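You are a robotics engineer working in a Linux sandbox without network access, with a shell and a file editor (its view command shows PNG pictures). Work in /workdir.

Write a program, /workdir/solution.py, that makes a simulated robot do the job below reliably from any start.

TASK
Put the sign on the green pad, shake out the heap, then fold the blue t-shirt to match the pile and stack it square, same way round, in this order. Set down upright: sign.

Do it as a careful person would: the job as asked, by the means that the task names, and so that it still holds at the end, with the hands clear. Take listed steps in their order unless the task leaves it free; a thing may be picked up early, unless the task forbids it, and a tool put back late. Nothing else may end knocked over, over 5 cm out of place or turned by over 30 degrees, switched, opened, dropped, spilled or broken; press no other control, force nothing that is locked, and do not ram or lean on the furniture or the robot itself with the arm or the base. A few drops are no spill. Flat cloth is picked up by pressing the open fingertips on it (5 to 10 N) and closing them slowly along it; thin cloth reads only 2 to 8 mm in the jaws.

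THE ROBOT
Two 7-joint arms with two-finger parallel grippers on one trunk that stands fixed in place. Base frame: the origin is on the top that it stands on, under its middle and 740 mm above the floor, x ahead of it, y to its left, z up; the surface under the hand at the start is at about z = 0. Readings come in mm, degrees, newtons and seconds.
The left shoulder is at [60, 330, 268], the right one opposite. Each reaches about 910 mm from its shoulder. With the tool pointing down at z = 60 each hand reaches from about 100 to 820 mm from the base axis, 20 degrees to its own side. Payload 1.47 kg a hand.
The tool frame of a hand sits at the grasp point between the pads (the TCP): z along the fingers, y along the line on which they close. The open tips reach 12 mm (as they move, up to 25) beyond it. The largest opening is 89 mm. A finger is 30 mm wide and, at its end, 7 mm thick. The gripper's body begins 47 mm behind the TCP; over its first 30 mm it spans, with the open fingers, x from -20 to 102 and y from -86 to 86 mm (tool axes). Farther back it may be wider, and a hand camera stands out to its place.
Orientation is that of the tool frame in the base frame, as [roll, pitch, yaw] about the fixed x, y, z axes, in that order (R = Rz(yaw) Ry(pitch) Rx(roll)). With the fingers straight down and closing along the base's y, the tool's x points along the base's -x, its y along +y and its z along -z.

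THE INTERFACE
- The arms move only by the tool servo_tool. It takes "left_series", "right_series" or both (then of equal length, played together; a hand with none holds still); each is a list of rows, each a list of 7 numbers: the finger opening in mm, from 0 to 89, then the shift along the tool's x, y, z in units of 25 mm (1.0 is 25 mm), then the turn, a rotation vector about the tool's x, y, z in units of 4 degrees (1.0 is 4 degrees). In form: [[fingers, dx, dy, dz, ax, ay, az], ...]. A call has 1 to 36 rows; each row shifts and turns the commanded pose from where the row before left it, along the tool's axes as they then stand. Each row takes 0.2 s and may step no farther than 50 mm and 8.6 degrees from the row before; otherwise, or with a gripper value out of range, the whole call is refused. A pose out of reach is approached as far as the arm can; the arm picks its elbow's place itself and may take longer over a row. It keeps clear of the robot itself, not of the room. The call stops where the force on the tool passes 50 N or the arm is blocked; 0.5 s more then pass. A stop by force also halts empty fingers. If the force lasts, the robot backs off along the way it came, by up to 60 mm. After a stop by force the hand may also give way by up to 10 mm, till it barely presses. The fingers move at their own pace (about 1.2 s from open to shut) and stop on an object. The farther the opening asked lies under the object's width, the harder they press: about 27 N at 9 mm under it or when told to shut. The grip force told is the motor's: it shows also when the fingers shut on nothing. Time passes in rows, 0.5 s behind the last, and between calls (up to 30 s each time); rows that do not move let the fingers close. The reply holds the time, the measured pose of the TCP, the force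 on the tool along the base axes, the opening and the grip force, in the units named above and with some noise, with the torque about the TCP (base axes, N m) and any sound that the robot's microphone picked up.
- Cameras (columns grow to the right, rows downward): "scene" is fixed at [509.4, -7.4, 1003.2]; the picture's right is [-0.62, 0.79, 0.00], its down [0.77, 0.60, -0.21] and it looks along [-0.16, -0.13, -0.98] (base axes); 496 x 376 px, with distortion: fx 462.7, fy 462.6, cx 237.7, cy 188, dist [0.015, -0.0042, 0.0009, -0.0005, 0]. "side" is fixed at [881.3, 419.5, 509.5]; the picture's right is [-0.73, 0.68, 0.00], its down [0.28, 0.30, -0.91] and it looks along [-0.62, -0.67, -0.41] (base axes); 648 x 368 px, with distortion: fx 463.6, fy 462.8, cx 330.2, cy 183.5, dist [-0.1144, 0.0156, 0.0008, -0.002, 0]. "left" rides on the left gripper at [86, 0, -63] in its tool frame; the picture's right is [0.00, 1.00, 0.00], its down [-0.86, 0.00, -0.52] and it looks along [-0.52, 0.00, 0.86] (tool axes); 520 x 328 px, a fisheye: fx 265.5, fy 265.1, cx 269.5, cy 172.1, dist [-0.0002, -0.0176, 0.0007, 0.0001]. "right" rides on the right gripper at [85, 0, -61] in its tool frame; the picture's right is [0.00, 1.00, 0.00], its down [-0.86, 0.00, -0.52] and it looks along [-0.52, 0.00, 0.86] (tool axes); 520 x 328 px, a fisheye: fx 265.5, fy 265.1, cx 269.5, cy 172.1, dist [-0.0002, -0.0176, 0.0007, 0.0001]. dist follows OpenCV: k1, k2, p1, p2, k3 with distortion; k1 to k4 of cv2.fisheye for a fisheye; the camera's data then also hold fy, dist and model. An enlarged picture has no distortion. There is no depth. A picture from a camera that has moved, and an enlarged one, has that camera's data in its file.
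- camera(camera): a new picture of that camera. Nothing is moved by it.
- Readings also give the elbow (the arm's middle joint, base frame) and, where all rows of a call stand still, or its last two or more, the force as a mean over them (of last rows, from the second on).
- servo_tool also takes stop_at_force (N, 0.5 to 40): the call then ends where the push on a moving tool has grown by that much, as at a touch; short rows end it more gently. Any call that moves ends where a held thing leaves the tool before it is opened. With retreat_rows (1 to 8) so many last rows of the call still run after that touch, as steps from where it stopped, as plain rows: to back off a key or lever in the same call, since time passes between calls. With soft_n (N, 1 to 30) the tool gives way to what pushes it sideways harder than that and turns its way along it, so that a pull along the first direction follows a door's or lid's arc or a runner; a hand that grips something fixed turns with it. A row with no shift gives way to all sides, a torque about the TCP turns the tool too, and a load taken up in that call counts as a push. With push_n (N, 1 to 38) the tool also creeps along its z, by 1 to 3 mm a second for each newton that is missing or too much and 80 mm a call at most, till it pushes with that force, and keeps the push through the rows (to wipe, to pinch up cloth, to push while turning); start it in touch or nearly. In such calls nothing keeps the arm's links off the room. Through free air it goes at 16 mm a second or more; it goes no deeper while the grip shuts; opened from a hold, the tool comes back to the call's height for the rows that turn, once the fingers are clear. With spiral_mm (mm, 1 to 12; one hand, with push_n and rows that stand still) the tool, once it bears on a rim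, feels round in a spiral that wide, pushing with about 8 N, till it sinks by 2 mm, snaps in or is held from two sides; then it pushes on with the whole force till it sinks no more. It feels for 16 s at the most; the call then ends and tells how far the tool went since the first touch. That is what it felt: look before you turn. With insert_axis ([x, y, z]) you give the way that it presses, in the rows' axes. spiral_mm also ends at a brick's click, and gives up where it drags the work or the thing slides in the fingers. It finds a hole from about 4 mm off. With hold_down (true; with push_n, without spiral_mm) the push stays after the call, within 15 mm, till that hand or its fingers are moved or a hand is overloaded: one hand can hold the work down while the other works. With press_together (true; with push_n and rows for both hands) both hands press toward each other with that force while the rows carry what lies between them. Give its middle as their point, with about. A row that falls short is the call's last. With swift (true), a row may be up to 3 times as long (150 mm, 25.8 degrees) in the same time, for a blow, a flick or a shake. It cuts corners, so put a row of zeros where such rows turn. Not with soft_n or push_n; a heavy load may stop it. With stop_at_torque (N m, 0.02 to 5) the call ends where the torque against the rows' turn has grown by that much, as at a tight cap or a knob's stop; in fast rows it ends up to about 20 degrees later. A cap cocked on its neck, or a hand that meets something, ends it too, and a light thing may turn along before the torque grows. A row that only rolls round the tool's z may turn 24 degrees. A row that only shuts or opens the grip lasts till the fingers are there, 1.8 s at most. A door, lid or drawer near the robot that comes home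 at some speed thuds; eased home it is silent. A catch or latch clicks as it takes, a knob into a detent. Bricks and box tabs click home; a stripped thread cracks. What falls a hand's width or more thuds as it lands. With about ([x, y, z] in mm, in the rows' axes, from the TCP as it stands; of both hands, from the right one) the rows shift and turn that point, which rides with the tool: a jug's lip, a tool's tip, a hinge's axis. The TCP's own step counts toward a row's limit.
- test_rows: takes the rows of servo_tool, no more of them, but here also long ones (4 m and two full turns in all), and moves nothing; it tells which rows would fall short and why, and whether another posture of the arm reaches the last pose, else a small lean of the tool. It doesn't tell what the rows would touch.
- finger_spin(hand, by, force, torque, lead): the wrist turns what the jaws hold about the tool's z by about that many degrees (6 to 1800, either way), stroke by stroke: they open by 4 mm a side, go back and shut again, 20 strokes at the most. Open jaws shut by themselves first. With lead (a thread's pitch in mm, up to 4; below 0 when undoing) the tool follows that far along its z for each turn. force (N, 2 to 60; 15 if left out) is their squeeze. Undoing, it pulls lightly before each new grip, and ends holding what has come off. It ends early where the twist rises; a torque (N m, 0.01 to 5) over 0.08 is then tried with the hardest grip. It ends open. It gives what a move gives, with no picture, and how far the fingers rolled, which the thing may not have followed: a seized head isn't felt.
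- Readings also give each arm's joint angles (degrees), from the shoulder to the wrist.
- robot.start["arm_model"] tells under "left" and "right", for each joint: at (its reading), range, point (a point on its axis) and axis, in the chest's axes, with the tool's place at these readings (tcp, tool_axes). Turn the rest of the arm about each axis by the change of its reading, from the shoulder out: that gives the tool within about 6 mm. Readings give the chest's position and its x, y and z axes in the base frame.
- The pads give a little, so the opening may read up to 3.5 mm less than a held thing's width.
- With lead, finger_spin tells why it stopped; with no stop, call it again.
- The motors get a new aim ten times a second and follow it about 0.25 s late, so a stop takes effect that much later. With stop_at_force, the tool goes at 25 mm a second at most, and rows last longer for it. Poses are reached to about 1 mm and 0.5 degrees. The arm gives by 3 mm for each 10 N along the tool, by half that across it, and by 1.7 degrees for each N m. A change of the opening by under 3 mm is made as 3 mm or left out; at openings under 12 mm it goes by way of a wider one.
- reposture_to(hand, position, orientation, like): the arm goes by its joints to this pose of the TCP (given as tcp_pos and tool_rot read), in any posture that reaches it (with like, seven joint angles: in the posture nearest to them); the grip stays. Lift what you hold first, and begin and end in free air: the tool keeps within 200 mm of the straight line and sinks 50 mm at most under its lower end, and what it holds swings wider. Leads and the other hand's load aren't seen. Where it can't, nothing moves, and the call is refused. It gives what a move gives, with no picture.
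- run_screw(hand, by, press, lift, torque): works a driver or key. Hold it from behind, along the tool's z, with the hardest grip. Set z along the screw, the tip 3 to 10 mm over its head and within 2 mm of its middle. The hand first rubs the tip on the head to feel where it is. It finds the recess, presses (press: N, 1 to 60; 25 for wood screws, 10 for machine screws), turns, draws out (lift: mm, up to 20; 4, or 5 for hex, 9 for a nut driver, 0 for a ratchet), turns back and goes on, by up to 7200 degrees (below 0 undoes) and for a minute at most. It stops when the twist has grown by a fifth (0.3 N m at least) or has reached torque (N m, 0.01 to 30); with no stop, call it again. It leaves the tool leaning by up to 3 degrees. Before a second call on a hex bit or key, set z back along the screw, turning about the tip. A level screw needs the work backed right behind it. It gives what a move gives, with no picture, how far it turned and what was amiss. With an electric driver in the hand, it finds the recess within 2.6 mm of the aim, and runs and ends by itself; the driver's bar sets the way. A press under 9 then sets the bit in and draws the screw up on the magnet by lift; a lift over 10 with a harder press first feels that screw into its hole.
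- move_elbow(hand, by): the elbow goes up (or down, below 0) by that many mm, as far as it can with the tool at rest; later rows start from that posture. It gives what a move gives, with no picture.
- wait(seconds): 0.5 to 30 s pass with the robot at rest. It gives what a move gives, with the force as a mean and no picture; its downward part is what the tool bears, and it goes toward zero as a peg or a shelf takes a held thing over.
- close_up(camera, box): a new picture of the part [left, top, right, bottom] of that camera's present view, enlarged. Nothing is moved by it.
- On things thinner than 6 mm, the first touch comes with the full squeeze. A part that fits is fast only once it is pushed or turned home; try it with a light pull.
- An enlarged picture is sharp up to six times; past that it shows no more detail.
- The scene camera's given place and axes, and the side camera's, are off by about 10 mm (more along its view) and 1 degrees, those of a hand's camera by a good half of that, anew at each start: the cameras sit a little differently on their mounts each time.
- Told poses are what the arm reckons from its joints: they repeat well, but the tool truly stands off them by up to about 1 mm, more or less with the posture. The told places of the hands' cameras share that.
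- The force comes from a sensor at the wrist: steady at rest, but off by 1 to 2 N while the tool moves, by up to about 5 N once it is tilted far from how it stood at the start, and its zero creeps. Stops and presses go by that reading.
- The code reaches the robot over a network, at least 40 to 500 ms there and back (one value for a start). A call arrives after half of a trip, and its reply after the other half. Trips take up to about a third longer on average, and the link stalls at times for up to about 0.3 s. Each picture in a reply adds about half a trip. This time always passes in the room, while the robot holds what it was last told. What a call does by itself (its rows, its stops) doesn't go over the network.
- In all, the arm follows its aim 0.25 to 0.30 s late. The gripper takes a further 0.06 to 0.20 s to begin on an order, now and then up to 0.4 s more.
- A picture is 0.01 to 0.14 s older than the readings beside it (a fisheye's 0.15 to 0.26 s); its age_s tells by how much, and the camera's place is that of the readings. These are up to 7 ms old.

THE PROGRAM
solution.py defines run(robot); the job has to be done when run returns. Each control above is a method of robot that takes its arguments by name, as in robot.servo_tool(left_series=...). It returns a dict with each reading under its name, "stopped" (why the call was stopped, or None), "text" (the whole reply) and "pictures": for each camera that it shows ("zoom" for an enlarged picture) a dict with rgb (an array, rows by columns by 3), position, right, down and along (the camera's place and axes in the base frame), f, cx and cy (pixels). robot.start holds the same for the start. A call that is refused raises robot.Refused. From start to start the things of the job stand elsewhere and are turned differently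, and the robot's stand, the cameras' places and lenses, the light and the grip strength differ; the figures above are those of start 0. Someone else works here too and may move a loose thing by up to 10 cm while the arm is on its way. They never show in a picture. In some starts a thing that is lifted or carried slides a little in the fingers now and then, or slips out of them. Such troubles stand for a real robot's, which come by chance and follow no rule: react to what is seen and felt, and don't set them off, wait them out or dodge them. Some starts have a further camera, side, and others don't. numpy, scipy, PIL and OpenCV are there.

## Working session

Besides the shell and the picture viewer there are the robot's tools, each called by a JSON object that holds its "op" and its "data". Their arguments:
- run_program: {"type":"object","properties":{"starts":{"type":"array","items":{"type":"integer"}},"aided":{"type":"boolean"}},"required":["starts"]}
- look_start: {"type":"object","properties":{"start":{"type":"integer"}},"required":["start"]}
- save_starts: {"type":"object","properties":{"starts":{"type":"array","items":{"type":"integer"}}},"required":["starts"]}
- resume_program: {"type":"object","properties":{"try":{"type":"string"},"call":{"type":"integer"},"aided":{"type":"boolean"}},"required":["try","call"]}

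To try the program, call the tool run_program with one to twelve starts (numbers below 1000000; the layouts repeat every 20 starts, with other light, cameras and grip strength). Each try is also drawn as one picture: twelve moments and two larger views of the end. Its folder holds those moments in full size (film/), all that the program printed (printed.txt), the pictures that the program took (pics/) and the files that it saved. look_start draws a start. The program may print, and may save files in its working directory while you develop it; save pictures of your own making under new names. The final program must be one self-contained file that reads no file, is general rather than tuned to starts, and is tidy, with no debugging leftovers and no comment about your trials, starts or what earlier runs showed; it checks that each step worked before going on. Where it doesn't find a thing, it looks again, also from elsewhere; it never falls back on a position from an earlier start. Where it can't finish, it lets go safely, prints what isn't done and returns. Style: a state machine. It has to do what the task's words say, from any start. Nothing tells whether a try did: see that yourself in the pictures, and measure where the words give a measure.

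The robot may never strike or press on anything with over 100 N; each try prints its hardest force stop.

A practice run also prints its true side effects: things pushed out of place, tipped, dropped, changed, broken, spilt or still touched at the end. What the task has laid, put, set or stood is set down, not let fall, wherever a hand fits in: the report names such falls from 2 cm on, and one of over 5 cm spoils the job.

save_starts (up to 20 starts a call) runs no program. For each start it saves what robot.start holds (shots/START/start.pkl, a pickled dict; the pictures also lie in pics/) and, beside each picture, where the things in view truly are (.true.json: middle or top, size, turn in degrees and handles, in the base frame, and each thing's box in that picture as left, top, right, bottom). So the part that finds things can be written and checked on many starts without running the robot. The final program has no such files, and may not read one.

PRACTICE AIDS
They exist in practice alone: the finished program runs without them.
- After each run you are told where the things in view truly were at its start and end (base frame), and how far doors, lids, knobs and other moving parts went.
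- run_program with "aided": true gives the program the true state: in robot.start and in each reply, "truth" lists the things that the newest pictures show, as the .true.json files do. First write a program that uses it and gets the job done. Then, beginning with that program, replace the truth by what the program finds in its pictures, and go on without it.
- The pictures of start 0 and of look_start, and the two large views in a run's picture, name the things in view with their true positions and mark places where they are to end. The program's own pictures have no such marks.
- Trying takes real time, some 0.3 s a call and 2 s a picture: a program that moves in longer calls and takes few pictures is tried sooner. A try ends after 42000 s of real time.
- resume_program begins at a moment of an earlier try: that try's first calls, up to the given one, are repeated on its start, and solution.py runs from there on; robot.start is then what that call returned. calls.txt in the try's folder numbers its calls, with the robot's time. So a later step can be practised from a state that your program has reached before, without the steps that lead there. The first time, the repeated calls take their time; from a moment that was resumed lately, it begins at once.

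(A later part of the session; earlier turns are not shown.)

```bash
cd /workdir; cat src/job.py
```

```text
class Slipped(Exception):
    """A hand has lost the cloth, or was stopped while it carried it."""


def pair(middle, z, span, twists, direction=90.0, tilt=0.0):
    """Poses of both hands, a span apart; the left one lies in the given direction from the right one."""
    level_span, rise = span / 2 * toward(tilt)
    return {h: reach(h, middle + SIDE[h] * level_span * toward(direction), z - SIDE[h] * rise, twist)
            for h, twist in zip(HANDS, twists)}


def shake(poses):
    """Legs that jerk the hands down and up twice."""
    return [{"rows": 1}] + [{**{h: p - [0, 0, drop, 0, 0, 0] for h, p in poses.items()}, "step": 140}
                            for drop in (130, 0, 130, 0)] + [{"rows": 2}]


class Job:
    """Each state is a method that returns the next state."""

    def __init__(self, robot):
        self.arms = Arms(robot)
        self.eyes = Eyes(self.arms)
        self.visits = {}
        self.todo = ["put the sign on the pad", "shake out the heap", "fold the t-shirt", "stack it on the pile"]
        self.pile = self.pad = self.sign = self.spot = None
        self.cloth = self.lie = None
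        self.pile_top = 40.0
        self.far_edge = None
        self.rope_twist = -80.0

    # Finding things

    def survey(self):
        n = self.visits["survey"] - 1
        cameras = self.eyes.look_from({"left": reach("left", (340 + 50 * n, 200 - 70 * n), 560, 0, 25),
                                       "right": reach("right", (340 + 50 * n, -380 + 70 * n), 560, 0, 25)})
        if not self.find_pile(cameras):
            return self.survey
        spot = orange_spot(cameras[1], np.append(self.pile.centre, self.pile_top), 130)
        if spot is not None:
            shots = list(zip(HANDS, cameras))
            for views in CALIBRATION_VIEWS:
                poses = {h: self.eyes.aimed(h, spot + offset, twist, spot, aside)
                         for h, (offset, twist, aside) in zip(HANDS, views)}
                shots += zip(HANDS, self.eyes.look_from(poses))
            spot = self.eyes.calibrate(shots, spot)
            if spot is not None:
                self.spot, self.pile_top = spot[:2], spot[2]
        cameras = self.eyes.look_from({"left": self.eyes.over("left", (420, 200)),
                                       "right": self.eyes.over("right", self.pile.place((40, 0)), 430)})
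        if not self.find_pile(cameras[1:]):
            return self.survey
        table = blobs(morph(TopView(cameras, 0).bare, cv2.MORPH_OPEN, 10), 0)[0]
        self.far_edge = np.percentile([GRID[table[:, k], k, 0].max() for k in np.flatnonzero(table.sum(0) > 200)], 20)
        say("far edge", self.far_edge)  # dev
        return self.fetch_sign

    def find_pile(self, cameras):
        """The green pad, and the pile: the blue rectangle next to it."""
        pads = [Box.around(m) for m in blobs(TopView(cameras, PAD_TOP).green, 2500)]
        piles = [(Box.around(m), m) for m in blobs(morph(TopView(cameras, self.pile_top - 6).blue, cv2.MORPH_OPEN, 12), 6e4)]
        pairs = [(gap(pad.centre, pile.centre), pad, pile, mask) for pad in pads for pile, mask in piles
                 if pad.size[0] < 200 and area(mask) > 0.8 * pile.size.prod()]
        if not pairs:
            return False
        _, self.pad, self.pile, mask = min(pairs, key=lambda pair: pair[0])
        say("pad", self.pad.centre.round(), self.pad.size.round(), round(self.pad.heading, 1), "pile", self.pile.centre.round(), self.pile.size.round(), round(self.pile.heading, 1))  # dev
        return True

    def look_at_pile(self):
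        return self.find_pile(self.eyes.look_from({"right": self.eyes.over("right", self.pile.place((90, 20)), 430)}))

    def find_sign(self, cameras, base=0.0):
        """The sign's footprint: where it shows both at the level of its foot and at that of its top."""
        low, high = (morph(TopView(cameras, base + z).red, cv2.MORPH_CLOSE, 6) for z in (2, SIGN_SIZE[2] - 2))
        masks = blobs(ndimage.binary_fill_holes(low) & ndimage.binary_fill_holes(high), 600)
        boxes = [box for box in map(Box.around, masks) if box.size[0] < 130]
        say("sign", [(b.centre.round(), b.size.round(), round(b.heading, 1)) for b in boxes])  # dev
        return min(boxes, key=lambda box: np.abs(box.size - SIGN_SIZE[:2]).sum(), default=None)

    # The sign

    def fetch_sign(self):
        arms, n = self.arms, self.visits["fetch_sign"] - 1
        if self.sign is None:
            self.sign = self.find_sign(self.eyes.look_from({"right": self.eyes.over("right", (520, -180 + 120 * wrap(n, 3)))}))
            if self.sign is None:
                return self.fetch_sign
        twist = 80 + wrap(self.sign.heading - 80, 180)
        before, self.sign = self.sign, self.find_sign(self.hover(self.sign.centre, twist))
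        if self.sign is None or gap(self.sign.centre, before.centre) > 25:
            return self.fetch_sign
        twist += wrap(self.sign.heading - twist, 180)
        arms.go({"right": reach("right", self.sign.centre, 52, twist), "step": 50}, {"rows": 1})
        if arms.go({"right": reach("right", self.sign.centre, GRASP_HEIGHT, twist)}, step=6, stop_at_force=6):
            arms.go({"grip": {"right": SIGN_SIZE[1] - 7}})
            if self.holds_sign():
                return self.place_sign
        return self.leave_sign(70)

    def hover(self, xy, twist):
        self.arms.go({"right": reach("right", xy, 160, twist), "grip": {"right": 70}, "step": 110}, {"rows": 3})
        return [self.eyes.look("right")]

    def holds_sign(self):
        return self.arms.last["right_grasp_force"] > 5 and abs(self.arms.width("right") - SIGN_SIZE[1] + 1) < 5

    def place_sign(self):
        """Carries the sign low, clear of the pile, and lowers it till the pad bears it."""
        arms = self.arms
        away = toward(self.pad.heading + 90)
        away *= np.sign(away @ (self.pad.centre - self.pile.centre))
        goal, now = self.pad.centre + 6 * away, arms.aim["right"]
        twist, z = now[3] + wrap(self.pad.heading - now[3], 180), GRASP_HEIGHT + PAD_TOP + 19
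        lane = self.pad.place((np.clip(self.pad.local(now)[0], -130, 130), 0)) + 20 * away
        if arms.go({"right": arms.at_height("right", z), "step": 10}, {"right": reach("right", lane, z, twist)},
                   {"right": reach("right", goal + 14 * away, z, twist)}, {"right": reach("right", goal, z, twist)},
                   step=25) and self.holds_sign():
            arms.go({"right": arms.at_height("right", z - 26)}, step=2, stop_at_force=2.5)
        return self.leave_sign(SIGN_SIZE[1] + 9)

    def leave_sign(self, opening):
        arms = self.arms
        arms.go({"grip": {"right": opening}, "rows": 4}, {"right": arms.at_height("right", 75), "step": 25})
        return self.check_sign

    def check_sign(self):
        now = self.arms.aim["right"]
        cameras = self.hover(now, now[3])
        self.look_at_pile()
        self.sign = self.find_sign(cameras, PAD_TOP * (gap(now, self.pad.centre) < 60))
        if self.sign is None or (np.abs(self.pad.local(self.sign.centre)) > self.pad.size / 2 - [48, 11]).any():
            return self.fetch_sign
        if abs(self.sign.size[1] - SIGN_SIZE[1]) < 8:
            self.todo.remove("put the sign on the pad")
        return self.study

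    # Handling cloth

    def holds(self, *hands):
        return all(self.arms.grip[h] == 0 and self.arms.width(h) > 1 for h in hands)

    def pinch(self, grabs, jaw=50.0, surface=0.0, clear=100.0, push=6, lean=(0.0, 0.0), closing=(1, 1, 0.5, 0)):
        """Presses the open fingertips on the cloth and shuts them along it; a grab is a place and a twist."""
        arms = self.arms
        low = {h: reach(h, xy, surface + 4, twist, limits=(100, 635)) + [0, 0, 0, 0, *lean] for h, (xy, twist) in grabs.items()}
        high = {h: reach(h, p, surface + clear, p[3]) for h, p in low.items()}
        arms.go({**high, "grip": dict.fromkeys(low, jaw), "step": 100}, {"rows": 1}, {**low, "step": 40})
        if any(gap(arms.aim[h], p) > 10 or arms.aim[h][2] > p[2] + 40 for h, p in low.items()):
            return False
        if not arms.go(*[{"grip": dict.fromkeys(low, jaw * share)} for share in closing], push_n=push):
            arms.go({"grip": dict.fromkeys(low, 0)})
        return self.holds(*low)

    def let_go(self, *hands, opening=36, sweep=None):
        """Opens and rises; a sweep, which is a change of pose, first lays the pinched-up edge flat."""
        arms = self.arms
        legs = [] if sweep is None else [{**{h: arms.aim[h] + sweep * share for h in hands}, "step": 22}
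                                         for share in ([0.1, 0.1, 1, 0, 0.3, 0.3], 1)]
        ends = legs[-1] if legs else arms.aim
        arms.go({"grip": dict.fromkeys(hands, opening), "rows": 3}, *legs,
                {h: reach(h, ends[h], ends[h][2] + 90, ends[h][3]) for h in hands})

    def carry(self, *legs, **options):
        held = [h for h in HANDS if self.holds(h)]
        if not (self.arms.go(*legs, **options) or "stop_at_force" in options) or not self.holds(*held):
            raise Slipped

    def span(self):
        return np.linalg.norm(self.arms.aim["left"][:3] - self.arms.aim["right"][:3])

    def stretch(self, most):
        """Draws the hands apart till the cloth between them is taut; returns their distance."""
        aim = self.arms.aim
        apart = np.append(unit(aim["left"][:3] - aim["right"][:3]) * most / 2, [0, 0, 0])
        self.carry({h: aim[h] + SIDE[h] * apart for h in HANDS}, step=4.5, stop_at_force=3)
        say("span", round(self.span()))  # dev
        return self.span() - 4

    def find_cloth(self, cameras, z):
        view = TopView(cameras, z)
        on_table = GRID[..., 0] < self.far_edge
        view.bare &= on_table
        masks = blobs(view.blue & on_table & ~self.pile.region(25), 5000)
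        self.view = view  # dev
        return Cloth(view, masks[0]) if masks else None

    def see_cloth(self, places=None, z=520.0, possible=lambda lie: True):
        """Looks down on the given places and fits the flat t-shirt's outline to the cloth."""
        places = places or {"left": (400, 260), "right": (400, -40)}
        self.cloth = self.find_cloth(self.eyes.look_from({h: self.eyes.over(h, xy, z) for h, xy in places.items()}), 4)
        self.lie = self.cloth and Lie.find(self.cloth, possible)
        picture(self, self.view)  # dev
        return self.cloth

    def see_packet(self):
        places = {"left": (340, 260), "right": (340, -40)}
        self.cloth = self.find_cloth(self.eyes.look_from({h: self.eyes.over(h, xy) for h, xy in places.items()}), 10)
        packet = self.cloth and Packet(self.cloth, 90.0)
        self.lie = None; picture(self, self.view)  # dev
        say("packet", packet.centre.round(), packet.size.round(), round(packet.heading, 1), round(packet.excess))  # dev
        return packet

    def on_edge(self, lateral, end):
        """A place just inside the shoulder's edge (end 1) or the hem (end -1), as they really lie."""
        lie = self.lie.at_end(end)
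        along = end * toward(lie.turn + 90)
        height = np.interp(abs(lateral), *SHOULDER_LINE.T) if end > 0 else -LENGTH
        edge = self.cloth.edge(lie.place((lateral, height)), along, 70)
        return None if edge is None else edge - along * (24 if end > 0 else 18)

    def line_grabs(self, laterals):
        """Grabs at both ends of a line along the t-shirt, with the fingers shutting across it."""
        places = {h: self.on_edge(lateral, SIDE[h]) for h, lateral in laterals.items()}
        if any(xy is None or not 178 < gap(xy, SHOULDER[h]) < 720 for h, xy in places.items()):
            return None
        return {h: (xy, twist_for(h, xy, self.lie.turn) if h == "right" else self.lie.turn - 90) for h, xy in places.items()}

    # Shaking out

    def study(self):
        """Looks at the loose t-shirt and chooses the next step."""
        if not self.see_cloth():
            return self.study
        lie = self.lie
        if lie and lie.score > 600:
            flat = abs(lie.turn) < 20 and lie.shows((0, 0), 130) > 0.6 and lie.covered(130, -45, -620) > 0.97
            if flat and lie.face_up:
                return self.turn_over
            if flat or -20 < lie.turn < 75 and lie.face_up and lie.shows((-SEAM, -60), 70) > 0.6:
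                return self.take_side
        return self.take_tip

    def take_tip(self):
        """Takes the wearer's left sleeve by its end, or else what sticks out most, with the left hand."""
        if self.visits["take_tip"] > 1: flag(self)  # dev
        lie, tips = self.lie, self.cloth.tips()
        if lie and lie.score > 600:
            ends = [SLEEVE_END * [side, 1] for side in ((1, -1) if lie.face_up else (-1, 1))]
            tips = [self.cloth.corner(lie.place(end), unit(lie.place(end) - lie.place(SPOT)))
                    for end in ends if lie.shows(end, 60) > 0.7] + tips
        xy, inward = next((tip for tip in tips if 180 < gap(tip[0], SHOULDER["left"]) < 720), tips[0])
        out = radial("left", xy)
        twist = out + wrap(heading(inward) - out)
        twist, self.rope_twist = (twist, -80) if abs(twist - out) < 132 else (out + wrap(twist - out, 180), 100)
        say("tip", xy.round(), round(heading(inward)), "twist", round(twist), self.rope_twist)  # dev
        self.arms.go({"right": pose((300, -420), 420, -20), "step": 110})
        if self.pinch({"left": (xy, twist)}, clear=180):
            return self.draw_out
        self.let_go("left")
        return self.study

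    def draw_out(self):
        """Lets the t-shirt hang from one hand, shakes it and draws it out on the table like a rope."""
        arms = self.arms
        hand = "left" if self.holds("left") else "right"
        other, side = OTHER[hand], SIDE[hand]
        twist = self.rope_twist if hand == "left" else np.clip(arms.aim[hand][3], -100, 100)
        top = {hand: reach(hand, (LANE, 60 * side), 1020, twist - 50 * side)}
        self.carry({hand: arms.at_height(hand, max(arms.aim[hand][2], 250)), "step": 80},
                   {**top, other: pose((330, -400 * side), 420, -10 * side), "step": 100}, *shake(top))
        first, last = (-180, 460) if hand == "left" else (300, -220)
        self.carry({hand: reach(hand, (LANE, first), 800, twist - 50 * side)},
                   {hand: reach(hand, (LANE, first + 50 * side), 690, twist - 50 * side)},
                   {hand: reach(hand, (LANE, last), 350, twist)}, step=80)
        return self.take_end

    def take_end(self):
        """The free hand takes the end that hung lowest: the corner across from the one that is held."""
        holder = "left" if self.holds("left") else "right"
        hand, held = OTHER[holder], self.arms.aim[holder]
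        if not self.see_cloth({hand: (LANE, held[1] - SIDE[holder] * 440)}, 440):
            return self.draw_out
        xy, inward = self.cloth.grab(max(self.cloth.outline,
                                         key=lambda p: gap(p, held) * (SIDE[holder] * (held[1] - p[1]) > 0)))
        say("end", xy.round(), round(heading(inward)))  # dev
        if self.pinch({hand: (xy, twist_for(hand, xy, heading(inward)))}):
            return self.spread
        self.let_go(hand)
        return self.take_end

    def spread(self):
        """Shakes the t-shirt between both hands, first aslant so that no sleeve stays draped over it,
        and lays it away from the robot."""
        arms = self.arms
        twists, span = [arms.aim[h][3] for h in HANDS], self.span() + 50
        aslant = pair(vec(430, 110), 650, span, twists, tilt=60)
        aslant["left"][4:] += 45 * toward(-80)
        self.carry({h: arms.at_height(h, max(arms.aim[h][2], 250)) for h in HANDS}, aslant,
                   *shake({"right": aslant["right"]}), pair(vec(450, 110), 680, span + 10, twists), step=110)
        span = self.stretch(170)
        if span < 690 and self.visits["spread"] % 2:
            flag(self)  # dev
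            self.let_go("right")
            return self.draw_out
        y, far = span / 2 - 255, self.far_edge - 40
        self.carry(*shake(pair(vec(450, 110), 680, span, twists)),
                   pair(vec(205, y), 540, span - 10, twists), pair(vec(200, y), 480, span - 10, twists),
                   pair(vec(300, y), 405, span - 10, twists), pair(vec(far - 5, y), 120, span - 25, twists),
                   {**pair(vec(far, y), 25, span - 35, twists), "step": 45}, step=70)
        self.let_go("left")
        return self.take_shoulder

    def take_shoulder(self):
        """The left hand takes the shoulder on the side whose hem corner the right hand holds."""
        held = self.arms.aim["right"]
        lie = self.see_cloth({"left": (330, 130)}, 480, lambda lie: gap(lie.place(HEM_CORNER * [-1, 1]), held) < 220) and self.lie
        grabs = lie and lie.score > 600 and lie.shows((-SEAM, -60), 70) > 0.6 and self.line_grabs({"left": -SEAM})
        if not grabs:
            self.let_go("right")
            return self.study
        if self.pinch(grabs):
            return self.lay_flat
        self.let_go("left")
        return self.take_shoulder

    def take_side(self):
        """Takes the shoulder and the hem corner on the wearer's right."""
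        side = -1 if self.lie.face_up else 1
        grabs = self.line_grabs({"left": side * SEAM})
        corner = self.lie.place(HEM_CORNER * [side, 1])
        xy, inward = self.cloth.corner(corner, unit(corner - self.lie.place((0, -LENGTH + 300))))
        if not grabs or gap(xy, corner) > 90 or gap(xy, SHOULDER["right"]) < 178:
            return self.take_tip
        if self.pinch({**grabs, "right": (xy, twist_for("right", xy, heading(inward)))}):
            return self.lay_flat
        self.let_go(*HANDS)
        return self.study

    def lay_flat(self):
        """Shakes the t-shirt by one side and draws it over the table's far edge toward the robot."""
        arms = self.arms
        twists = (-90, np.clip(arms.aim["right"][3] - self.lie.turn, -60, 90))

        def at(x, y, z, span, tilt=7):
            return pair(vec(x, y), z, span, twists, 88.5, tilt)
        self.carry({h: arms.at_height(h, 200) for h in HANDS}, at(480, 70, 680, self.span() + 30), step=90)
        span = self.stretch(110)
        x, y = self.far_edge + 55, self.pile.centre[1] + self.pile.size[1] / 2 + 65 + span / 2
        self.carry(*shake(at(480, 70, 680, span)), at(x, y, 610, span), at(x, y, 130, span),
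                   {**at(x - 175, y, 70, span, 0), "step": 50}, {**at(215, y, 20, span - 5, 0), "step": 50}, step=80)
        self.let_go(*HANDS)
        return self.study

    def recover(self):
        """After a slip: one hand starts again with what it still holds."""
        flag(self)  # dev
        arms = self.arms
        held = [h for h in HANDS if self.holds(h)]
        self.let_go(*[h for h in HANDS if h not in held[:1]])
        return self.draw_out if held else self.study

    # Folding

    def turn_over(self):
        """Lifts the far fold line and lays the t-shirt face down with that side folded over."""
        if self.visits["turn_over"] == 1:  # dev
            self.todo.remove("shake out the heap")
        grabs = self.line_grabs(dict.fromkeys(HANDS, HALF_WIDTH + 5))
        say("grabs", grabs and {h: (g[0].round(), self.lie.local(g[0]).round(), round(g[1])) for h, g in grabs.items()})  # dev
        if grabs is None or not self.pinch(grabs, 40):
            self.let_go(*HANDS)
            return self.study
        aim, span = self.arms.aim, self.span()
        start, twists = (aim["left"][:2] + aim["right"][:2]) / 2, [aim[h][3] - self.lie.turn for h in HANDS]
        far, y = self.far_edge + 55, self.pile.centre[1] + self.pile.size[1] / 2 + 65 + span / 2

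        def at(x, z, extra=25):
            return pair(vec(x, y), z, span + extra, twists)
        self.carry(pair(start - [10, 0], 70, span + 10, twists), at(start[0] - 20, 330), at(560, 640), *shake(at(560, 640)),
                   at(far, 580), at(far, 140), {**at(far - 175, 80), "step": 50}, {**at(300, 40), "step": 50},
                   {**at(self.far_edge - 450, 16, 8), "step": 35}, step=80)
        self.let_go(*HANDS)
        return self.fold_side

    def near_crease(self):
        """The folded edge that faces the robot: its distance from the t-shirt's middle at the shoulder and at the hem."""
        lie = self.lie
        edges = [self.cloth.edge(lie.place((-HALF_WIDTH, y)), -toward(lie.turn)) for y in np.linspace(-90, -630, 13)]
        edges = np.array([lie.local(edge) for edge in edges if edge is not None])
        say("near", edges[:, 0].round().tolist())  # dev
        return np.polyval(np.polyfit(edges[:, 1], -edges[:, 0], 1), [-60, -LENGTH]) if len(edges) > 10 else None

    def fold_side(self):
        """Takes the far sleeve and hem corner and folds that side over."""
        self.see_cloth({"left": (380, 260), "right": (380, -40)}, possible=lambda lie: abs(lie.turn) < 25)
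        lie, near = self.lie, self.near_crease()
        far = V["width"] - near
        far[0] = np.clip(far[0], HALF_WIDTH - 10, HALF_WIDTH + 12)
        ends = lie.place(np.column_stack([far, [-60, -LENGTH]]))
        turn = heading(ends[0] - ends[1]) - 90
        across = toward(turn)
        lateral = min(310, lie.local((self.far_edge - 32, lie.place(SLEEVE_END)[1]))[0])
        corner = self.cloth.edge(lie.at_end(-1).place(HEM_CORNER + [0, 22]), across)
        places = {"left": self.on_edge(lateral, 1), "right": None if corner is None else corner - V["inset"] * across}
        say("grabs", {h: (g.round(), lie.local(g).round()) for h, g in places.items()}, near.round(), far.round())  # dev
        twists = {"left": turn - 90, "right": turn + 90}
        if not self.pinch({h: (places[h], twists[h]) for h in HANDS}, 40):
            self.let_go(*HANDS)
            return self.fold_side
        start = {h: self.arms.aim[h][:2] for h in HANDS}
        gathered, height = dict(zip(HANDS, V["take"])), dict(zip(HANDS, (17, 11)))

        def at(h, angle):
            c, s = toward(angle)
            flap = (start[h] - ends[0]) @ across
            arm = flap - gathered[h] * angle / 180
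            return reach(h, start[h] + (arm * c - flap) * across, height[h] * (angle / 180) + 4 + 0.8 * arm * s, twists[h])
        self.carry(*[{h: at(h, angle) for h in HANDS} for angle in range(30, 181, 30)], step=35)
        self.let_go(*HANDS, sweep=vec(*(-V["sweep0"] * across), -6, 0, 0, 0))
        return self.fold_hem

    def fold_hem(self):
        """Lifts the hem, which draws the collar within reach of both hands, and folds it over."""
        strip = self.see_packet()
        up = toward(strip.heading)
        twists = [strip.heading - 90 + twist for twist in (-10, 0)]
        hem = {h: self.cloth.edge(strip.place((-strip.size[0] / 2, -SIDE[h] * 105)), -up) for h in HANDS}
        if not self.pinch({h: (hem[h] + V["hem"] * up, twist) for h, twist in zip(HANDS, twists)}, 40, 4):
            self.let_go(*HANDS)
            return self.fold_hem
        start, span = (self.arms.aim["left"][:2] + self.arms.aim["right"][:2]) / 2, self.span()

        def at(middle, z):
            return pair(middle, z, span + 4, twists, strip.heading - 90)
        self.carry(at(start + 15 * up, 100), at(start - 10 * up, 340), {"rows": 3})
        cloth = self.find_cloth([self.eyes.look("left")], 4)
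        outline = strip.local(cloth.outline)
        collar = outline[np.abs(outline[:, 1]) < 110, 0].max()
        self.cloth = cloth; picture(self, self.view); say("collar", strip.place((collar, 0)).round())  # dev
        crease, flap = collar - V["length"], strip.size[0] - V["length"] - 38 - V["hem"]
        self.carry(*[at(strip.place((crease + flap * c, 0)), 26 + flap * s)
                     for c, s in ((-0.1, 0.95), (0.35, 0.72), (0.72, 0.38), (0.93, 0.12), (1, 0))], step=35)
        self.let_go(*HANDS, sweep=vec(*(V["sweep1"] * up), V["h1"] - 26, 0, 0, 0))
        return self.stack

    def stack(self):
        """Takes the packet through all layers at its open end, lets it hang and lays it face up on the pile."""
        packet = self.see_packet()
        self.look_at_pile()
        up, jaw = toward(packet.heading), V["jaw"]
        twists = [packet.heading - 90 + twist for twist in (0, 10)]
        aside = packet.size[1] / 2 - V["aside"]
        edges = {h: self.cloth.edge(packet.below_collar(25, SIDE[h] * aside), up) for h in HANDS}
        say("edges", [packet.local(e).round() for e in edges.values()])  # dev
        if not self.pinch({h: (edges[h] - (jaw / 2 - 3) * up, twist) for h, twist in zip(HANDS, twists)},
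                          jaw, 6, push=8, lean=-V["lean"] * up, closing=(1, 1, 1, 0.66, 0.66, 0.33, 0.33, 0)):
            self.let_go(*HANDS, opening=jaw)
            return self.stack
        peek(self)  # dev
        pile, top, span = self.pile, self.pile_top + 9, self.span()
        turn = pile.heading - packet.heading
        depth = packet.size[0] / 2 - np.mean([packet.local(edge)[0] for edge in edges.values()]) + jaw - 3
        hanging = packet.size[0] - depth

        def at(middle, z, share=1.0):
            return pair(middle, z, span + 4, np.add(twists, share * turn), packet.heading + 90 + share * turn)
        self.carry(at(packet.below_collar(depth - 10), 90, 0), at(packet.below_collar(depth + 110), 250, 0),
                   at(packet.below_collar(depth + 170), 400, 0), {"rows": 2})
        peek(self)  # dev
        far = pile.size[0] / 2 - 2 - (372 - packet.size[0]) / 2
        self.carry(at(pile.place((-10, 160)), 410, 0.6), at(pile.place((far - 60, 0)), 390),
                   {**at(pile.place((far - 10, 0)), top + hanging + 35), "step": 25}, {"rows": 2})
        peek(self)  # dev
        self.carry(at(pile.place((far - 10, 0)), top + hanging - 5), at(pile.place((far - hanging + 45, 0)), top + 70),
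                   {**at(pile.place((far - hanging + 4, 0)), top + 20), "step": 20}, step=35)
        peek(self)  # dev
        back = -toward(pile.heading)
        self.let_go(*HANDS, opening=V["open"], sweep=vec(*(V["sweep2"] * back), V["h2"] - 20, 0, *(15 * back)) if V["sweep2"] else None)
        return self.check_stack

    def check_stack(self):
        cameras = self.eyes.look_from({"left": pose((330, 200), 400, -20), "right": self.eyes.over("right", self.pile.place((-20, 0)), 500)})[1:]
        view = TopView(cameras, self.pile_top + 18)
        packet = Packet(Cloth(view, blobs(morph(view.blue, cv2.MORPH_OPEN, 8), 6e4)[0]), self.pile.heading + 180)
        say("stack", self.pile.local(packet.centre).round(), packet.size.round(), round(wrap(packet.heading - self.pile.heading - 180), 1), round(packet.excess))  # dev
        peek(self)  # dev
        return self.brush if self.visits["check_stack"] == 1 else None

    def brush(self):
        """Strokes the shoulders flat."""
        pile, top = self.pile, self.pile_top + 9

        def at(along, z, lean=0.0):
            poses = pair(pile.place((along, 0)), z, 220, (pile.heading - 90, pile.heading - 80), pile.heading + 90)
            return {h: p - [0, 0, 0, 0, *(lean * toward(pile.heading))] for h, p in poses.items()}
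        self.arms.go({**at(-20, top + 110), "grip": dict.fromkeys(HANDS, 14), "step": 100}, {"rows": 1}, at(-40, top + V["h3"]),
                     {**at(-175, top + V["h3"], 15), "step": 20}, at(-175, top + 110))
        return self.check_stack



LANE = 420.0
SEAM = 198.0
HALF_WIDTH = 143.0
GRASP_HEIGHT = 15.0
CALIBRATION_VIEWS = (
    (((-100, 430, 330), 20, (0.5, -0.1)), ((-20, 0, 440), 50, (0.4, -0.1))),
    (((-40, 450, 470), -20, (0.7, -0.2)), ((-100, -170, 240), 20, (-0.5, -0.2))),
    (((-40, 430, 400), -45, (0.0, 0.0)), ((-20, 0, 160), 0, (0.0, -0.2))),
    (((40, 340, 240), -60, (0.5, -0.2)), ((-30, -40, 260), -55, (-0.4, 0.0))),
    (((20, 420, 270), -115, (-0.4, -0.1)), ((0, 20, 330), -100, (0.5, -0.2))),
)
```

```bash
cd /workdir; cat src/dev.py e6.py e6m.py e7.py mock.py; cat t3.py t4.py t5.py
```

```text
import pickle, os, sys, re, json, time
T0 = time.time()
START = int(re.search(r"start(\d+)", os.getcwd()).group(1)) if "start" in os.getcwd() else 0
MOCK = os.getcwd().startswith("/tmp")
class Rec:
    """records every call for development"""
    def __init__(self, robot, limit=1e9):
        self._r = robot; self.start = robot.start; self.Refused = robot.Refused; self.log = []; self.limit = limit; self.full = False
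        self._save("start", {}, robot.start)
    def _save(self, name, kw, r):
        self.log.append((name, kw, {k: ({c: {a: b for a, b in p.items() if a != "rgb"} for c, p in v.items()} if k == "pictures" else v) for k, v in r.items()}, time.time() - T0))
        pickle.dump(self.log, open("rec.pkl", "wb"))
        for c, p in r.get("pictures", {}).items():
            os.makedirs("raw", exist_ok=True)
            pickle.dump(p, open(f"raw/{len(self.log)-1:03d}_{c}.pkl", "wb"))
        for t in r.get("truth", None) or []:
            if name == "camera" and t.get("name", "").startswith("blue"):
                say(f"   #{len(self.log)-1} truth", np.array(t["own_corners"]).astype(int).tolist(), "neck", np.array(t["neck"]).astype(int).tolist(), "top", t["top_z"], "open", t["lies_open"])
                if self.full: say("     ", {k: v for k, v in t.items() if k not in ("own_corners", "neck", "box")})
    def __getattr__(self, name):
        if name.startswith("__"): raise AttributeError(name)
        def f(**kw):
            if time.time() - T0 > self.limit or os.path.exists("/workdir/STOP") or (not MOCK and len(os.listdir("/workdir/flags")) >= BATCH): raise TimeoutError
            r = getattr(self._r, name)(**kw); self._save(name, kw, r); return r
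        return f
LOGF = open("log.txt", "w")
def say(*x):
    print(*x, file=LOGF, flush=True)
def log(a, tag, hands=HANDS):
    r = a.last
    say(f" #{len(a.robot.log)-1} {sys._getframe(2).f_code.co_name} real {time.time()-T0:.0f} t={r.get('time')}", (r.get('stopped') or '')[:70], *[l[:230] for l in r["text"].split("\n") if "reach" in l or "sound" in l],
        *[f"| {h[0]} {a.measured(h, a.aim[h][3]).round().astype(int).tolist()} F{r.get(h+'_force')} w{r.get(h+'_gripper_width')}" for h in hands])
def keep(job, name):
    os.makedirs("states", exist_ok=True)
    d = {k: v for k, v in job.__dict__.items() if k not in ("arms", "eyes", "cameras", "view")}
    plain = lambda v: ("Box", v.centre, v.size, v.heading) if isinstance(v, Box) else v
    pickle.dump(dict(job={k: plain(v) for k, v in d.items() if not isinstance(v, (Lie, Cloth)) and not callable(v)}, aim=job.arms.aim, grip=job.arms.grip, fix=job.eyes.fix, table=job.eyes.table, mount=job.eyes.mount),
                open(f"states/{len(job.arms.robot.log)-1:03d}_{name}.pkl", "wb"))
def restore(robot, path):
    s = pickle.load(open(path, "rb"))
    job = Job.__new__(Job); job.arms = Arms(robot); job.eyes = Eyes.__new__(Eyes); job.eyes.arms = job.arms
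    job.__dict__.update({k: Box(*v[1:]) if isinstance(v, tuple) and v and isinstance(v[0], str) and v[0] == "Box" else v for k, v in s["job"].items()})
    job.cloth = job.lie = None
    job.arms.aim, job.arms.grip = s["aim"], s["grip"]
    job.eyes.fix, job.eyes.table, job.eyes.mount = s["fix"], s["table"], s["mount"]
    return job
def drive(job, state, stop=()):
    while state and state.__name__ not in stop:
        name = state.__name__
        job.visits[name] = job.visits.get(name, 0) + 1
        say("==", name, job.visits[name]); keep(job, name)
        job.arms.robot.full = name == "check_stack"
        if job.visits[name] > 7: break
        try: state = state()
        except Slipped: say("SLIPPED"); state = job.recover
def guarded(f):
    def run(robot):
        try: f(robot)
        except TimeoutError: say("TIMEOUT"); print("timeout")
        except Exception as e:
            import traceback; say(traceback.format_exc()); print("EXC", repr(e)[:100])
            if MOCK: raise
        flag(None)
    return run
BATCH = 6
def flag(job):
    if not MOCK: open(f"/workdir/flags/{START}", "w").close()
def peek(job):
    r = job.arms.robot
    try: r.camera(camera="side")
    except r.Refused: r.camera(camera="scene")
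def picture(job, view):
    n = len(job.arms.robot.log) - 1; c, l = job.cloth, job.lie
    if c: say(f"   #{n} cloth area {area(c.mask):.0f} ink {area(c.ink):.0f}", *([f"lie {l.origin.round()} turn {wrap(l.turn):.1f} score {l.score:.0f} stray {l.stray:.0f} up {l.face_up} neck {l.shows((0, 0), 130):.2f} hem {l.shows((0, -LENGTH), 200):.2f} seam {l.shows((-198, -60), 70):.2f} cov {l.covered(130, -45, -620):.3f}"] if l else []))
    u, w, br = np.moveaxis(view.tone + vec(-.6, -.19, 5.0), -1, 0); r = br - (u + w) / 3
    im = np.ascontiguousarray(np.clip(np.exp(np.stack([r + u, r + w, r], -1)) - 4, 0, 255).astype(np.uint8))
    P = lambda p: tuple(np.rint(cell(p)[::-1]).astype(int).tolist())
    if c:
        for p, f in zip(c.outline, c.free): cv2.circle(im, P(p), 0, (255, 255, 255) if f else (255, 0, 255), -1)
    if l:
        for p, m in zip(l.place(MODEL), l.met): cv2.circle(im, P(p), 1, (0, 255, 0) if m else (0, 0, 255), -1)
    os.makedirs("seen", exist_ok=True); cv2.imwrite(f"seen/{n:03d}.png", im[40:380, 210:660][::-1, ::-1])
V = dict(width=284, inset=20, take=(62, 20), sweep0=55, hem=18, sweep1=60, h1=14, length=356, jaw=72, aside=20, lean=3, open=40, sweep2=100, h2=10, h3=8)
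V.update({4: dict(),
          8: dict(length=352, jaw=62, lean=0, sweep2=90, h2=16, h3=10, h1=18, take=(62, 12)),
          12: dict(jaw=84, open=56, sweep2=105, h2=8, h3=4, h1=10, hem=12, inset=12),
          7: dict(length=352, jaw=66, open=50, sweep2=0, h3=10, hem=12, inset=12, take=(55, 12)),
          16: dict(length=360, jaw=78, lean=0, open=30, h2=5, h3=5, h1=10, sweep1=75, sweep0=70),
          11: dict(length=348, jaw=56, sweep2=80, h3=6, hem=12, aside=26, take=(70, 26))}.get(START, {}))
@guarded
def run(robot):
    robot = Rec(robot, 11000)
    job = Job(robot); say(V)
    drive(job, job.survey)
_LEGS = []
_go = Arms.go
def _go2(self, *legs, **o):
    _LEGS.append((len(self.robot.log), sys._getframe(1).f_code.co_name + "/" + sys._getframe(2).f_code.co_name, legs, dict(o))); pickle.dump(_LEGS, open("/workdir/v/legs.pkl", "wb"))
    return _go(self, *legs, **o)
Arms.go = _go2
V = {}
@guarded
def run(robot):
    robot = Rec(robot, 900)
    job = Job(robot); a = job.arms
    def study(): pass
    job.study = study
    drive(job, job.survey, ("study",))
    dl, dr = [(0, 0), (-10, -10), (25, 40), (-25, -40), (10, 80), (-10, 0)][START % 6]
    for n, nm, legs, o in pickle.load(open("/workdir/v/legs.pkl", "rb")):
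        if n < 36 or "push_n" in o: continue
        o.pop("stop_at_force", None)
        out = []
        for leg in legs:
            leg = {k: (v.copy() if k in HANDS else v) for k, v in leg.items()}
            hs = [h for h in HANDS if h in leg]
            near = any(gap(leg[h], (380, 30)) < 235 for h in hs) or 73 <= n <= 74 or 80 <= n <= 92
            for h in hs:
                leg[h][2] = max(leg[h][2], 175 if near else 18)
                if 46 <= n <= 55: leg[h][3] += 0 if h == "left" else dr
                if n == 49: leg[h][1] -= SIDE[h] * 40
            out.append(leg)
        a.go(*out, **o); say("      n", n, nm, {h: out[-1][h].round().tolist() for h in HANDS if h in out[-1]}, [a.last[h + "_joint angles"] for h in HANDS])
        if n in (96, 98, 103): peek(job)
"""kinematic mock with a crude renderer and a scripted cloth"""
import sys,os,pickle,json,shutil,numpy as np,cv2
from scipy.spatial.transform import Rotation as Ro
st=int(sys.argv[1]); shutil.rmtree(f'/tmp/m/start{st}',ignore_errors=True); os.makedirs(f'/tmp/m/start{st}'); os.chdir(f'/tmp/m/start{st}')
G={}; exec(open(sys.argv[2] if len(sys.argv)>2 else '/workdir/solution.py').read(),G)
S=pickle.load(open(f'/workdir/shots/{st%20}/start.pkl','rb'))
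tr={}
for f in ('scene','side','right'):
    for t in json.load(open(f'/workdir/shots/{st%20}/pics/000_{f}.true.json'))['things']: tr.setdefault(t['name'],t)
turned,vec,OUT=G['turned'],G['vec'],G['OUTLINE']; L=G['LENGTH']
rng=np.random.default_rng(st)
def rect(c,s,yaw): return np.array(c[:2])+turned(vec([1,1],[-1,1],[-1,-1],[1,-1])*s[:2]/2,yaw)
def layer(items):
    im=np.zeros((2000,1400,4),np.uint8)
    for poly,col in items:
        if len(poly)==3 and np.isscalar(poly[0]): cv2.circle(im,(int(poly[0]+300),int(poly[1]+1100)),int(poly[2]),(*col,255),-1)
        else: cv2.fillPoly(im,[np.rint(np.asarray(poly)+[300,1100]).astype(np.int32)],(*col,255))
    return im
BLUE=(52,78,118)
def clip(poly,n,d):
    out=[]
    for p,q in zip(poly,np.roll(poly,-1,0)):
        a,b=p@n-d,q@n-d
        if a<=0: out.append(p)
        if a*b<0: out.append(p+(q-p)*a/(a-b))
    return np.array(out)
def shirt(poly,o,t):
    P=lambda q:o+turned(q,t); c=P(vec(0,-240))
    return [(P(poly),BLUE),(P(vec([-60,-160],[60,-160],[60,-185],[-60,-185])),(200,200,195)),((*c,46),(200,200,195)),((*c,38),BLUE),((*c,17),(225,130,40))]
class R:
    Refused=ValueError; start=S
    def __init__(s):
        s.p={h:np.array(S[h+'_tcp_pos']) for h in('left','right')}; s.R={h:Ro.from_euler('xyz',S[h+'_tool_rot'],degrees=True).as_matrix() for h in s.p}; s.t=0
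        s.w={h:89. for h in s.p}; s.stage=0; s.held=False; s.sign=[np.array(tr['sign']['centre'][:2]),tr['sign']['yaw'],0]; s.mount={}; s.rays={}
        for h in s.p:
            c=G['Camera'](S['pictures'][h]); s.mount[h]=(s.R[h].T@(c.pos-s.p[h]),c.axes@s.R[h],rng.normal(size=6)*[.45,.45,.45,4,4,4])
            v,u=np.indices(c.rgb.shape[:2]); u=(u-c.c[0])/c.f[0]; v=(v-c.c[1])/c.f[1]; r=np.hypot(u,v)+1e-9; t=r.copy(); k=c.dist
            for _ in range(8): t=r/np.polyval([k[3],k[2],k[1],k[0],1],t*t)
            s.rays[h]=np.stack([u/r*np.sin(t),v/r*np.sin(t),np.cos(t)],-1)
    def tip(s,h): return s.p[h]+25*s.R[h][:,2]
    def rep(s,txt=''):
        r=dict(S); r.pop('pictures'); r['text']=txt; r['time']=round(s.t,1); r['stopped']=None
        for h in s.p:
            r[h+'_tcp_pos']=s.p[h].tolist(); r[h+'_tool_rot']=Ro.from_matrix(s.R[h]).as_euler('xyz',degrees=True).tolist()
            r[h+'_gripper_width']=25.5 if s.held and h=='right' else max(s.w[h],4.); r[h+'_grasp_force']=25 if r[h+'_gripper_width']>s.w[h] else 0
        return r
    def servo_tool(s,swift=False,**k):
        txt=''; assert not (swift and 'push_n' in k)
        for h in s.p:
            rows=k.get(h+'_series') or []
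            assert len(rows)<=36
            for x in rows:
                m=3 if swift else 1
                assert np.linalg.norm(x[1:4])*25<=50*m and np.linalg.norm(x[4:])*4<=8.6*m and 0<=x[0]<=89,(x,swift)
                s.p[h]=s.p[h]+s.R[h]@np.array(x[1:4])*25; s.R[h]=s.R[h]@Ro.from_rotvec(np.array(x[4:])*4,degrees=True).as_matrix(); s.w[h]=x[0]
                z=s.R[h][:,2]; w=s.p[h]-247*z-G['SHOULDER'][h]; al=w@z; d=np.hypot(al,np.linalg.norm(w-al*z)-76)
                if d>640: txt+=f'{h} reach {d:.0f} {s.tip(h).round()} '
                if s.tip(h)[2]<-.5: txt+=f'reach BELOW {h} '
                if h=='right':
                    if s.held and x[0]>26: s.held=False; s.sign=[s.tip(h)[:2],G['heading'](s.R[h][:,0]),6]
                    elif x[0]<25 and np.linalg.norm(s.tip(h)-[*s.sign[0],18])<12: s.held=True
            if rows: n=len(rows)
        if 'push_n' in k: s.stage+=1; s.t+=2
        s.t+=n*.2+.9
        return s.rep(txt)
    def scene(s):
        p=tr.get('folded tour t-shirt',dict(centre=[375,-426,35],yaw=91)); pad=tr['green pad']; o=np.array(p['centre'][:2])+turned(vec(0,186),p['yaw'])
        folded=lambda:clip(clip(clip(OUT,vec(1,0),143),vec(-1,0),143),vec(0,-1),372)
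        st=s.stage; O=vec(420-20*(st>3),440)
        if st==0: cloth=[((386,15,105),BLUE),(rect((450,110),vec(110,70),50),BLUE)]
        elif st==1: cloth=[(vec([380,-60],[410,-60],[470,150],[470,450],[330,450],[330,30],[370,20]),BLUE)]
        elif st==2: cloth=shirt(clip(OUT,G['unit']((504,-598)),G['unit']((504,-598))@vec(363,-168)+10),vec(400,330),46)
        elif st==3: cloth=shirt(clip(OUT,vec(-1,0),215),O,0)
        elif st==4: cloth=shirt(clip(OUT,vec(-1,0),143),vec(330,437),0)[:1]
        elif st==5: cloth=shirt(clip(clip(OUT,vec(-1,0),143),vec(1,0),143),vec(330,437),1)[:1]
        elif st==6: cloth=shirt(clip(clip(clip(OUT,vec(-1,0),143),vec(1,0),143),vec(0,-1),356),vec(330,220),1)[:1]
        else: cloth=[]
        if st in(3,4): cloth[0]=(clip(cloth[0][0],vec(1,0),662),BLUE)
        sg=[] if s.held else [(s.sign[2]+z,layer([(rect(s.sign[0],vec(80,26),s.sign[1]),(190,55,50))])) for z in(0,10,20,30,40)]
        out=[(0,layer([(vec([-140,-900],[655,-900],[655,510],[-140,510]),(200,165,108))])),(3,layer(cloth)),(6,layer([(rect(pad['top'],vec(130,56),pad['yaw']),(85,130,95))])),
             *sg,(20,layer(shirt(folded(),o+[-6,8],p['yaw']-2))),(37,layer(shirt(folded(),o,p['yaw'])))]
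        if st>6: out.append((55,layer(shirt(folded(),o+[4,-3],p['yaw']))))
        return sorted(out,key=lambda x:x[0])
    def camera(s,camera):
        s.t+=.2; pic=dict(S['pictures'][camera])
        if camera in s.p:
            o,ax,f=s.mount[camera]; pic['position']=s.p[camera]+s.R[camera]@o; pic['right'],pic['down'],pic['along']=ax@s.R[camera].T
            c=G['Camera'](pic,f); d=s.rays[camera]@c.axes; im=np.full(d.shape,(140,140,135),np.float32)
            for z,lay in s.scene():
                q=c.pos+d*((z-c.pos[2])/np.minimum(d[...,2],-1e-3))[...,None]
                m=cv2.remap(lay,(q[...,0]+300).astype(np.float32),(q[...,1]+1100).astype(np.float32),cv2.INTER_LINEAR).astype(np.float32)
                im=im*(1-m[...,3:]/255)+m[...,:3]
            pic['rgb']=np.clip(im+rng.normal(size=im.shape)*2,0,255).astype(np.uint8)
        return dict(stopped=None,text='',pictures={camera:pic})
    def wait(s,seconds): s.t+=seconds; return s.rep()
r=R(); G['run'](r); print('mock end t',round(r.t),'true fix',{h:m[2].round(2).tolist() for h,m in r.mount.items()})
import sys,re
from tools import *
run=sys.argv[1]; starts=sys.argv[2:]
ims=[];lab=[]
for s in starts:
    fs=sorted(glob.glob(f'runs/{run}_start{s}/states/*_check_stack.pkl'))
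    if not fs: continue
    k=int(os.path.basename(fs[0])[:3])
    i=[int(os.path.basename(f)[:3]) for f in sorted(glob.glob(f'runs/{run}_start{s}/raw/*_right.pkl'))]; i=[x for x in i if x>k][0]
    c,=cams(f'{run}_start{s}',i)
    ims.append(ortho(c,55,(120,660),(-640,-200),0.9,False)); lab.append(f'{s}:{i}')
cv2.imwrite('v/a.jpg',mont(ims,3,489,lab))
import sys
from tools import *
run=sys.argv[1]; starts=sys.argv[2:]
ims=[];lab=[]
for s in starts:
    fs=[f for f in sorted(glob.glob(f'runs/{run}_start{s}/raw/*_side.pkl')) if '000_' not in f][:5]
    for k,f in enumerate(fs):
        c=Camera(pickle.load(open(f,'rb')))
        ctr=[(350,200,20),(350,25,240),(550,-420,230),(400,-420,70),(380,-420,60)][k]; half=[110,150,105,90,90][k]
        u,v=c.project(np.array(ctr,float)); M=np.float32([[1,0,half-u],[0,1,half*.8-v]])
        im=cv2.warpAffine(np.ascontiguousarray(c.rgb[...,::-1]),M,(2*half,int(1.6*half)))
        ims.append(im); lab.append(f'{s}:{os.path.basename(f)[:3]}')
cv2.imwrite('v/a.jpg',mont(ims,5,380,lab))
import sys
from tools import *
run=sys.argv[1]; state=sys.argv[2]; starts=sys.argv[3:]
ims=[];lab=[]
def stretch(im):
    g=im.astype(np.float32); return np.clip((g-10)*1.7,0,255).astype(np.uint8)
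for s in starts:
    fs=sorted(glob.glob(f'runs/{run}_start{s}/states/???_{state}.pkl'))
    if not fs: continue
    k=int(os.path.basename(fs[-1])[:3])
    i=[int(os.path.basename(f)[:3]) for f in sorted(glob.glob(f'runs/{run}_start{s}/raw/*_left.pkl'))]; i=[x for x in i if x>k][0]
    a,b=cams(f'{run}_start{s}',i,i+1)
    if state=='stack': X,Y,sc,mid=(160,560),(-130,330),0.75,60
    elif state=='fold_hem': X,Y,sc,mid=(150,560),(-290,490),0.85,100
    else: X,Y,sc,mid=(130,700),(-310,520),1.3,100
    A=ortho(a,12,X,Y,sc,False); B=ortho(b,12,X,Y,sc,False); n=int((Y[1]-mid)/sc); A[:,n:]=B[:,n:]
    ims.append(stretch(A)); lab.append(f'{s}:{i}')
cv2.imwrite('v/a.jpg',mont(ims,2 if state=='fold_hem' else 3,None,lab))
```

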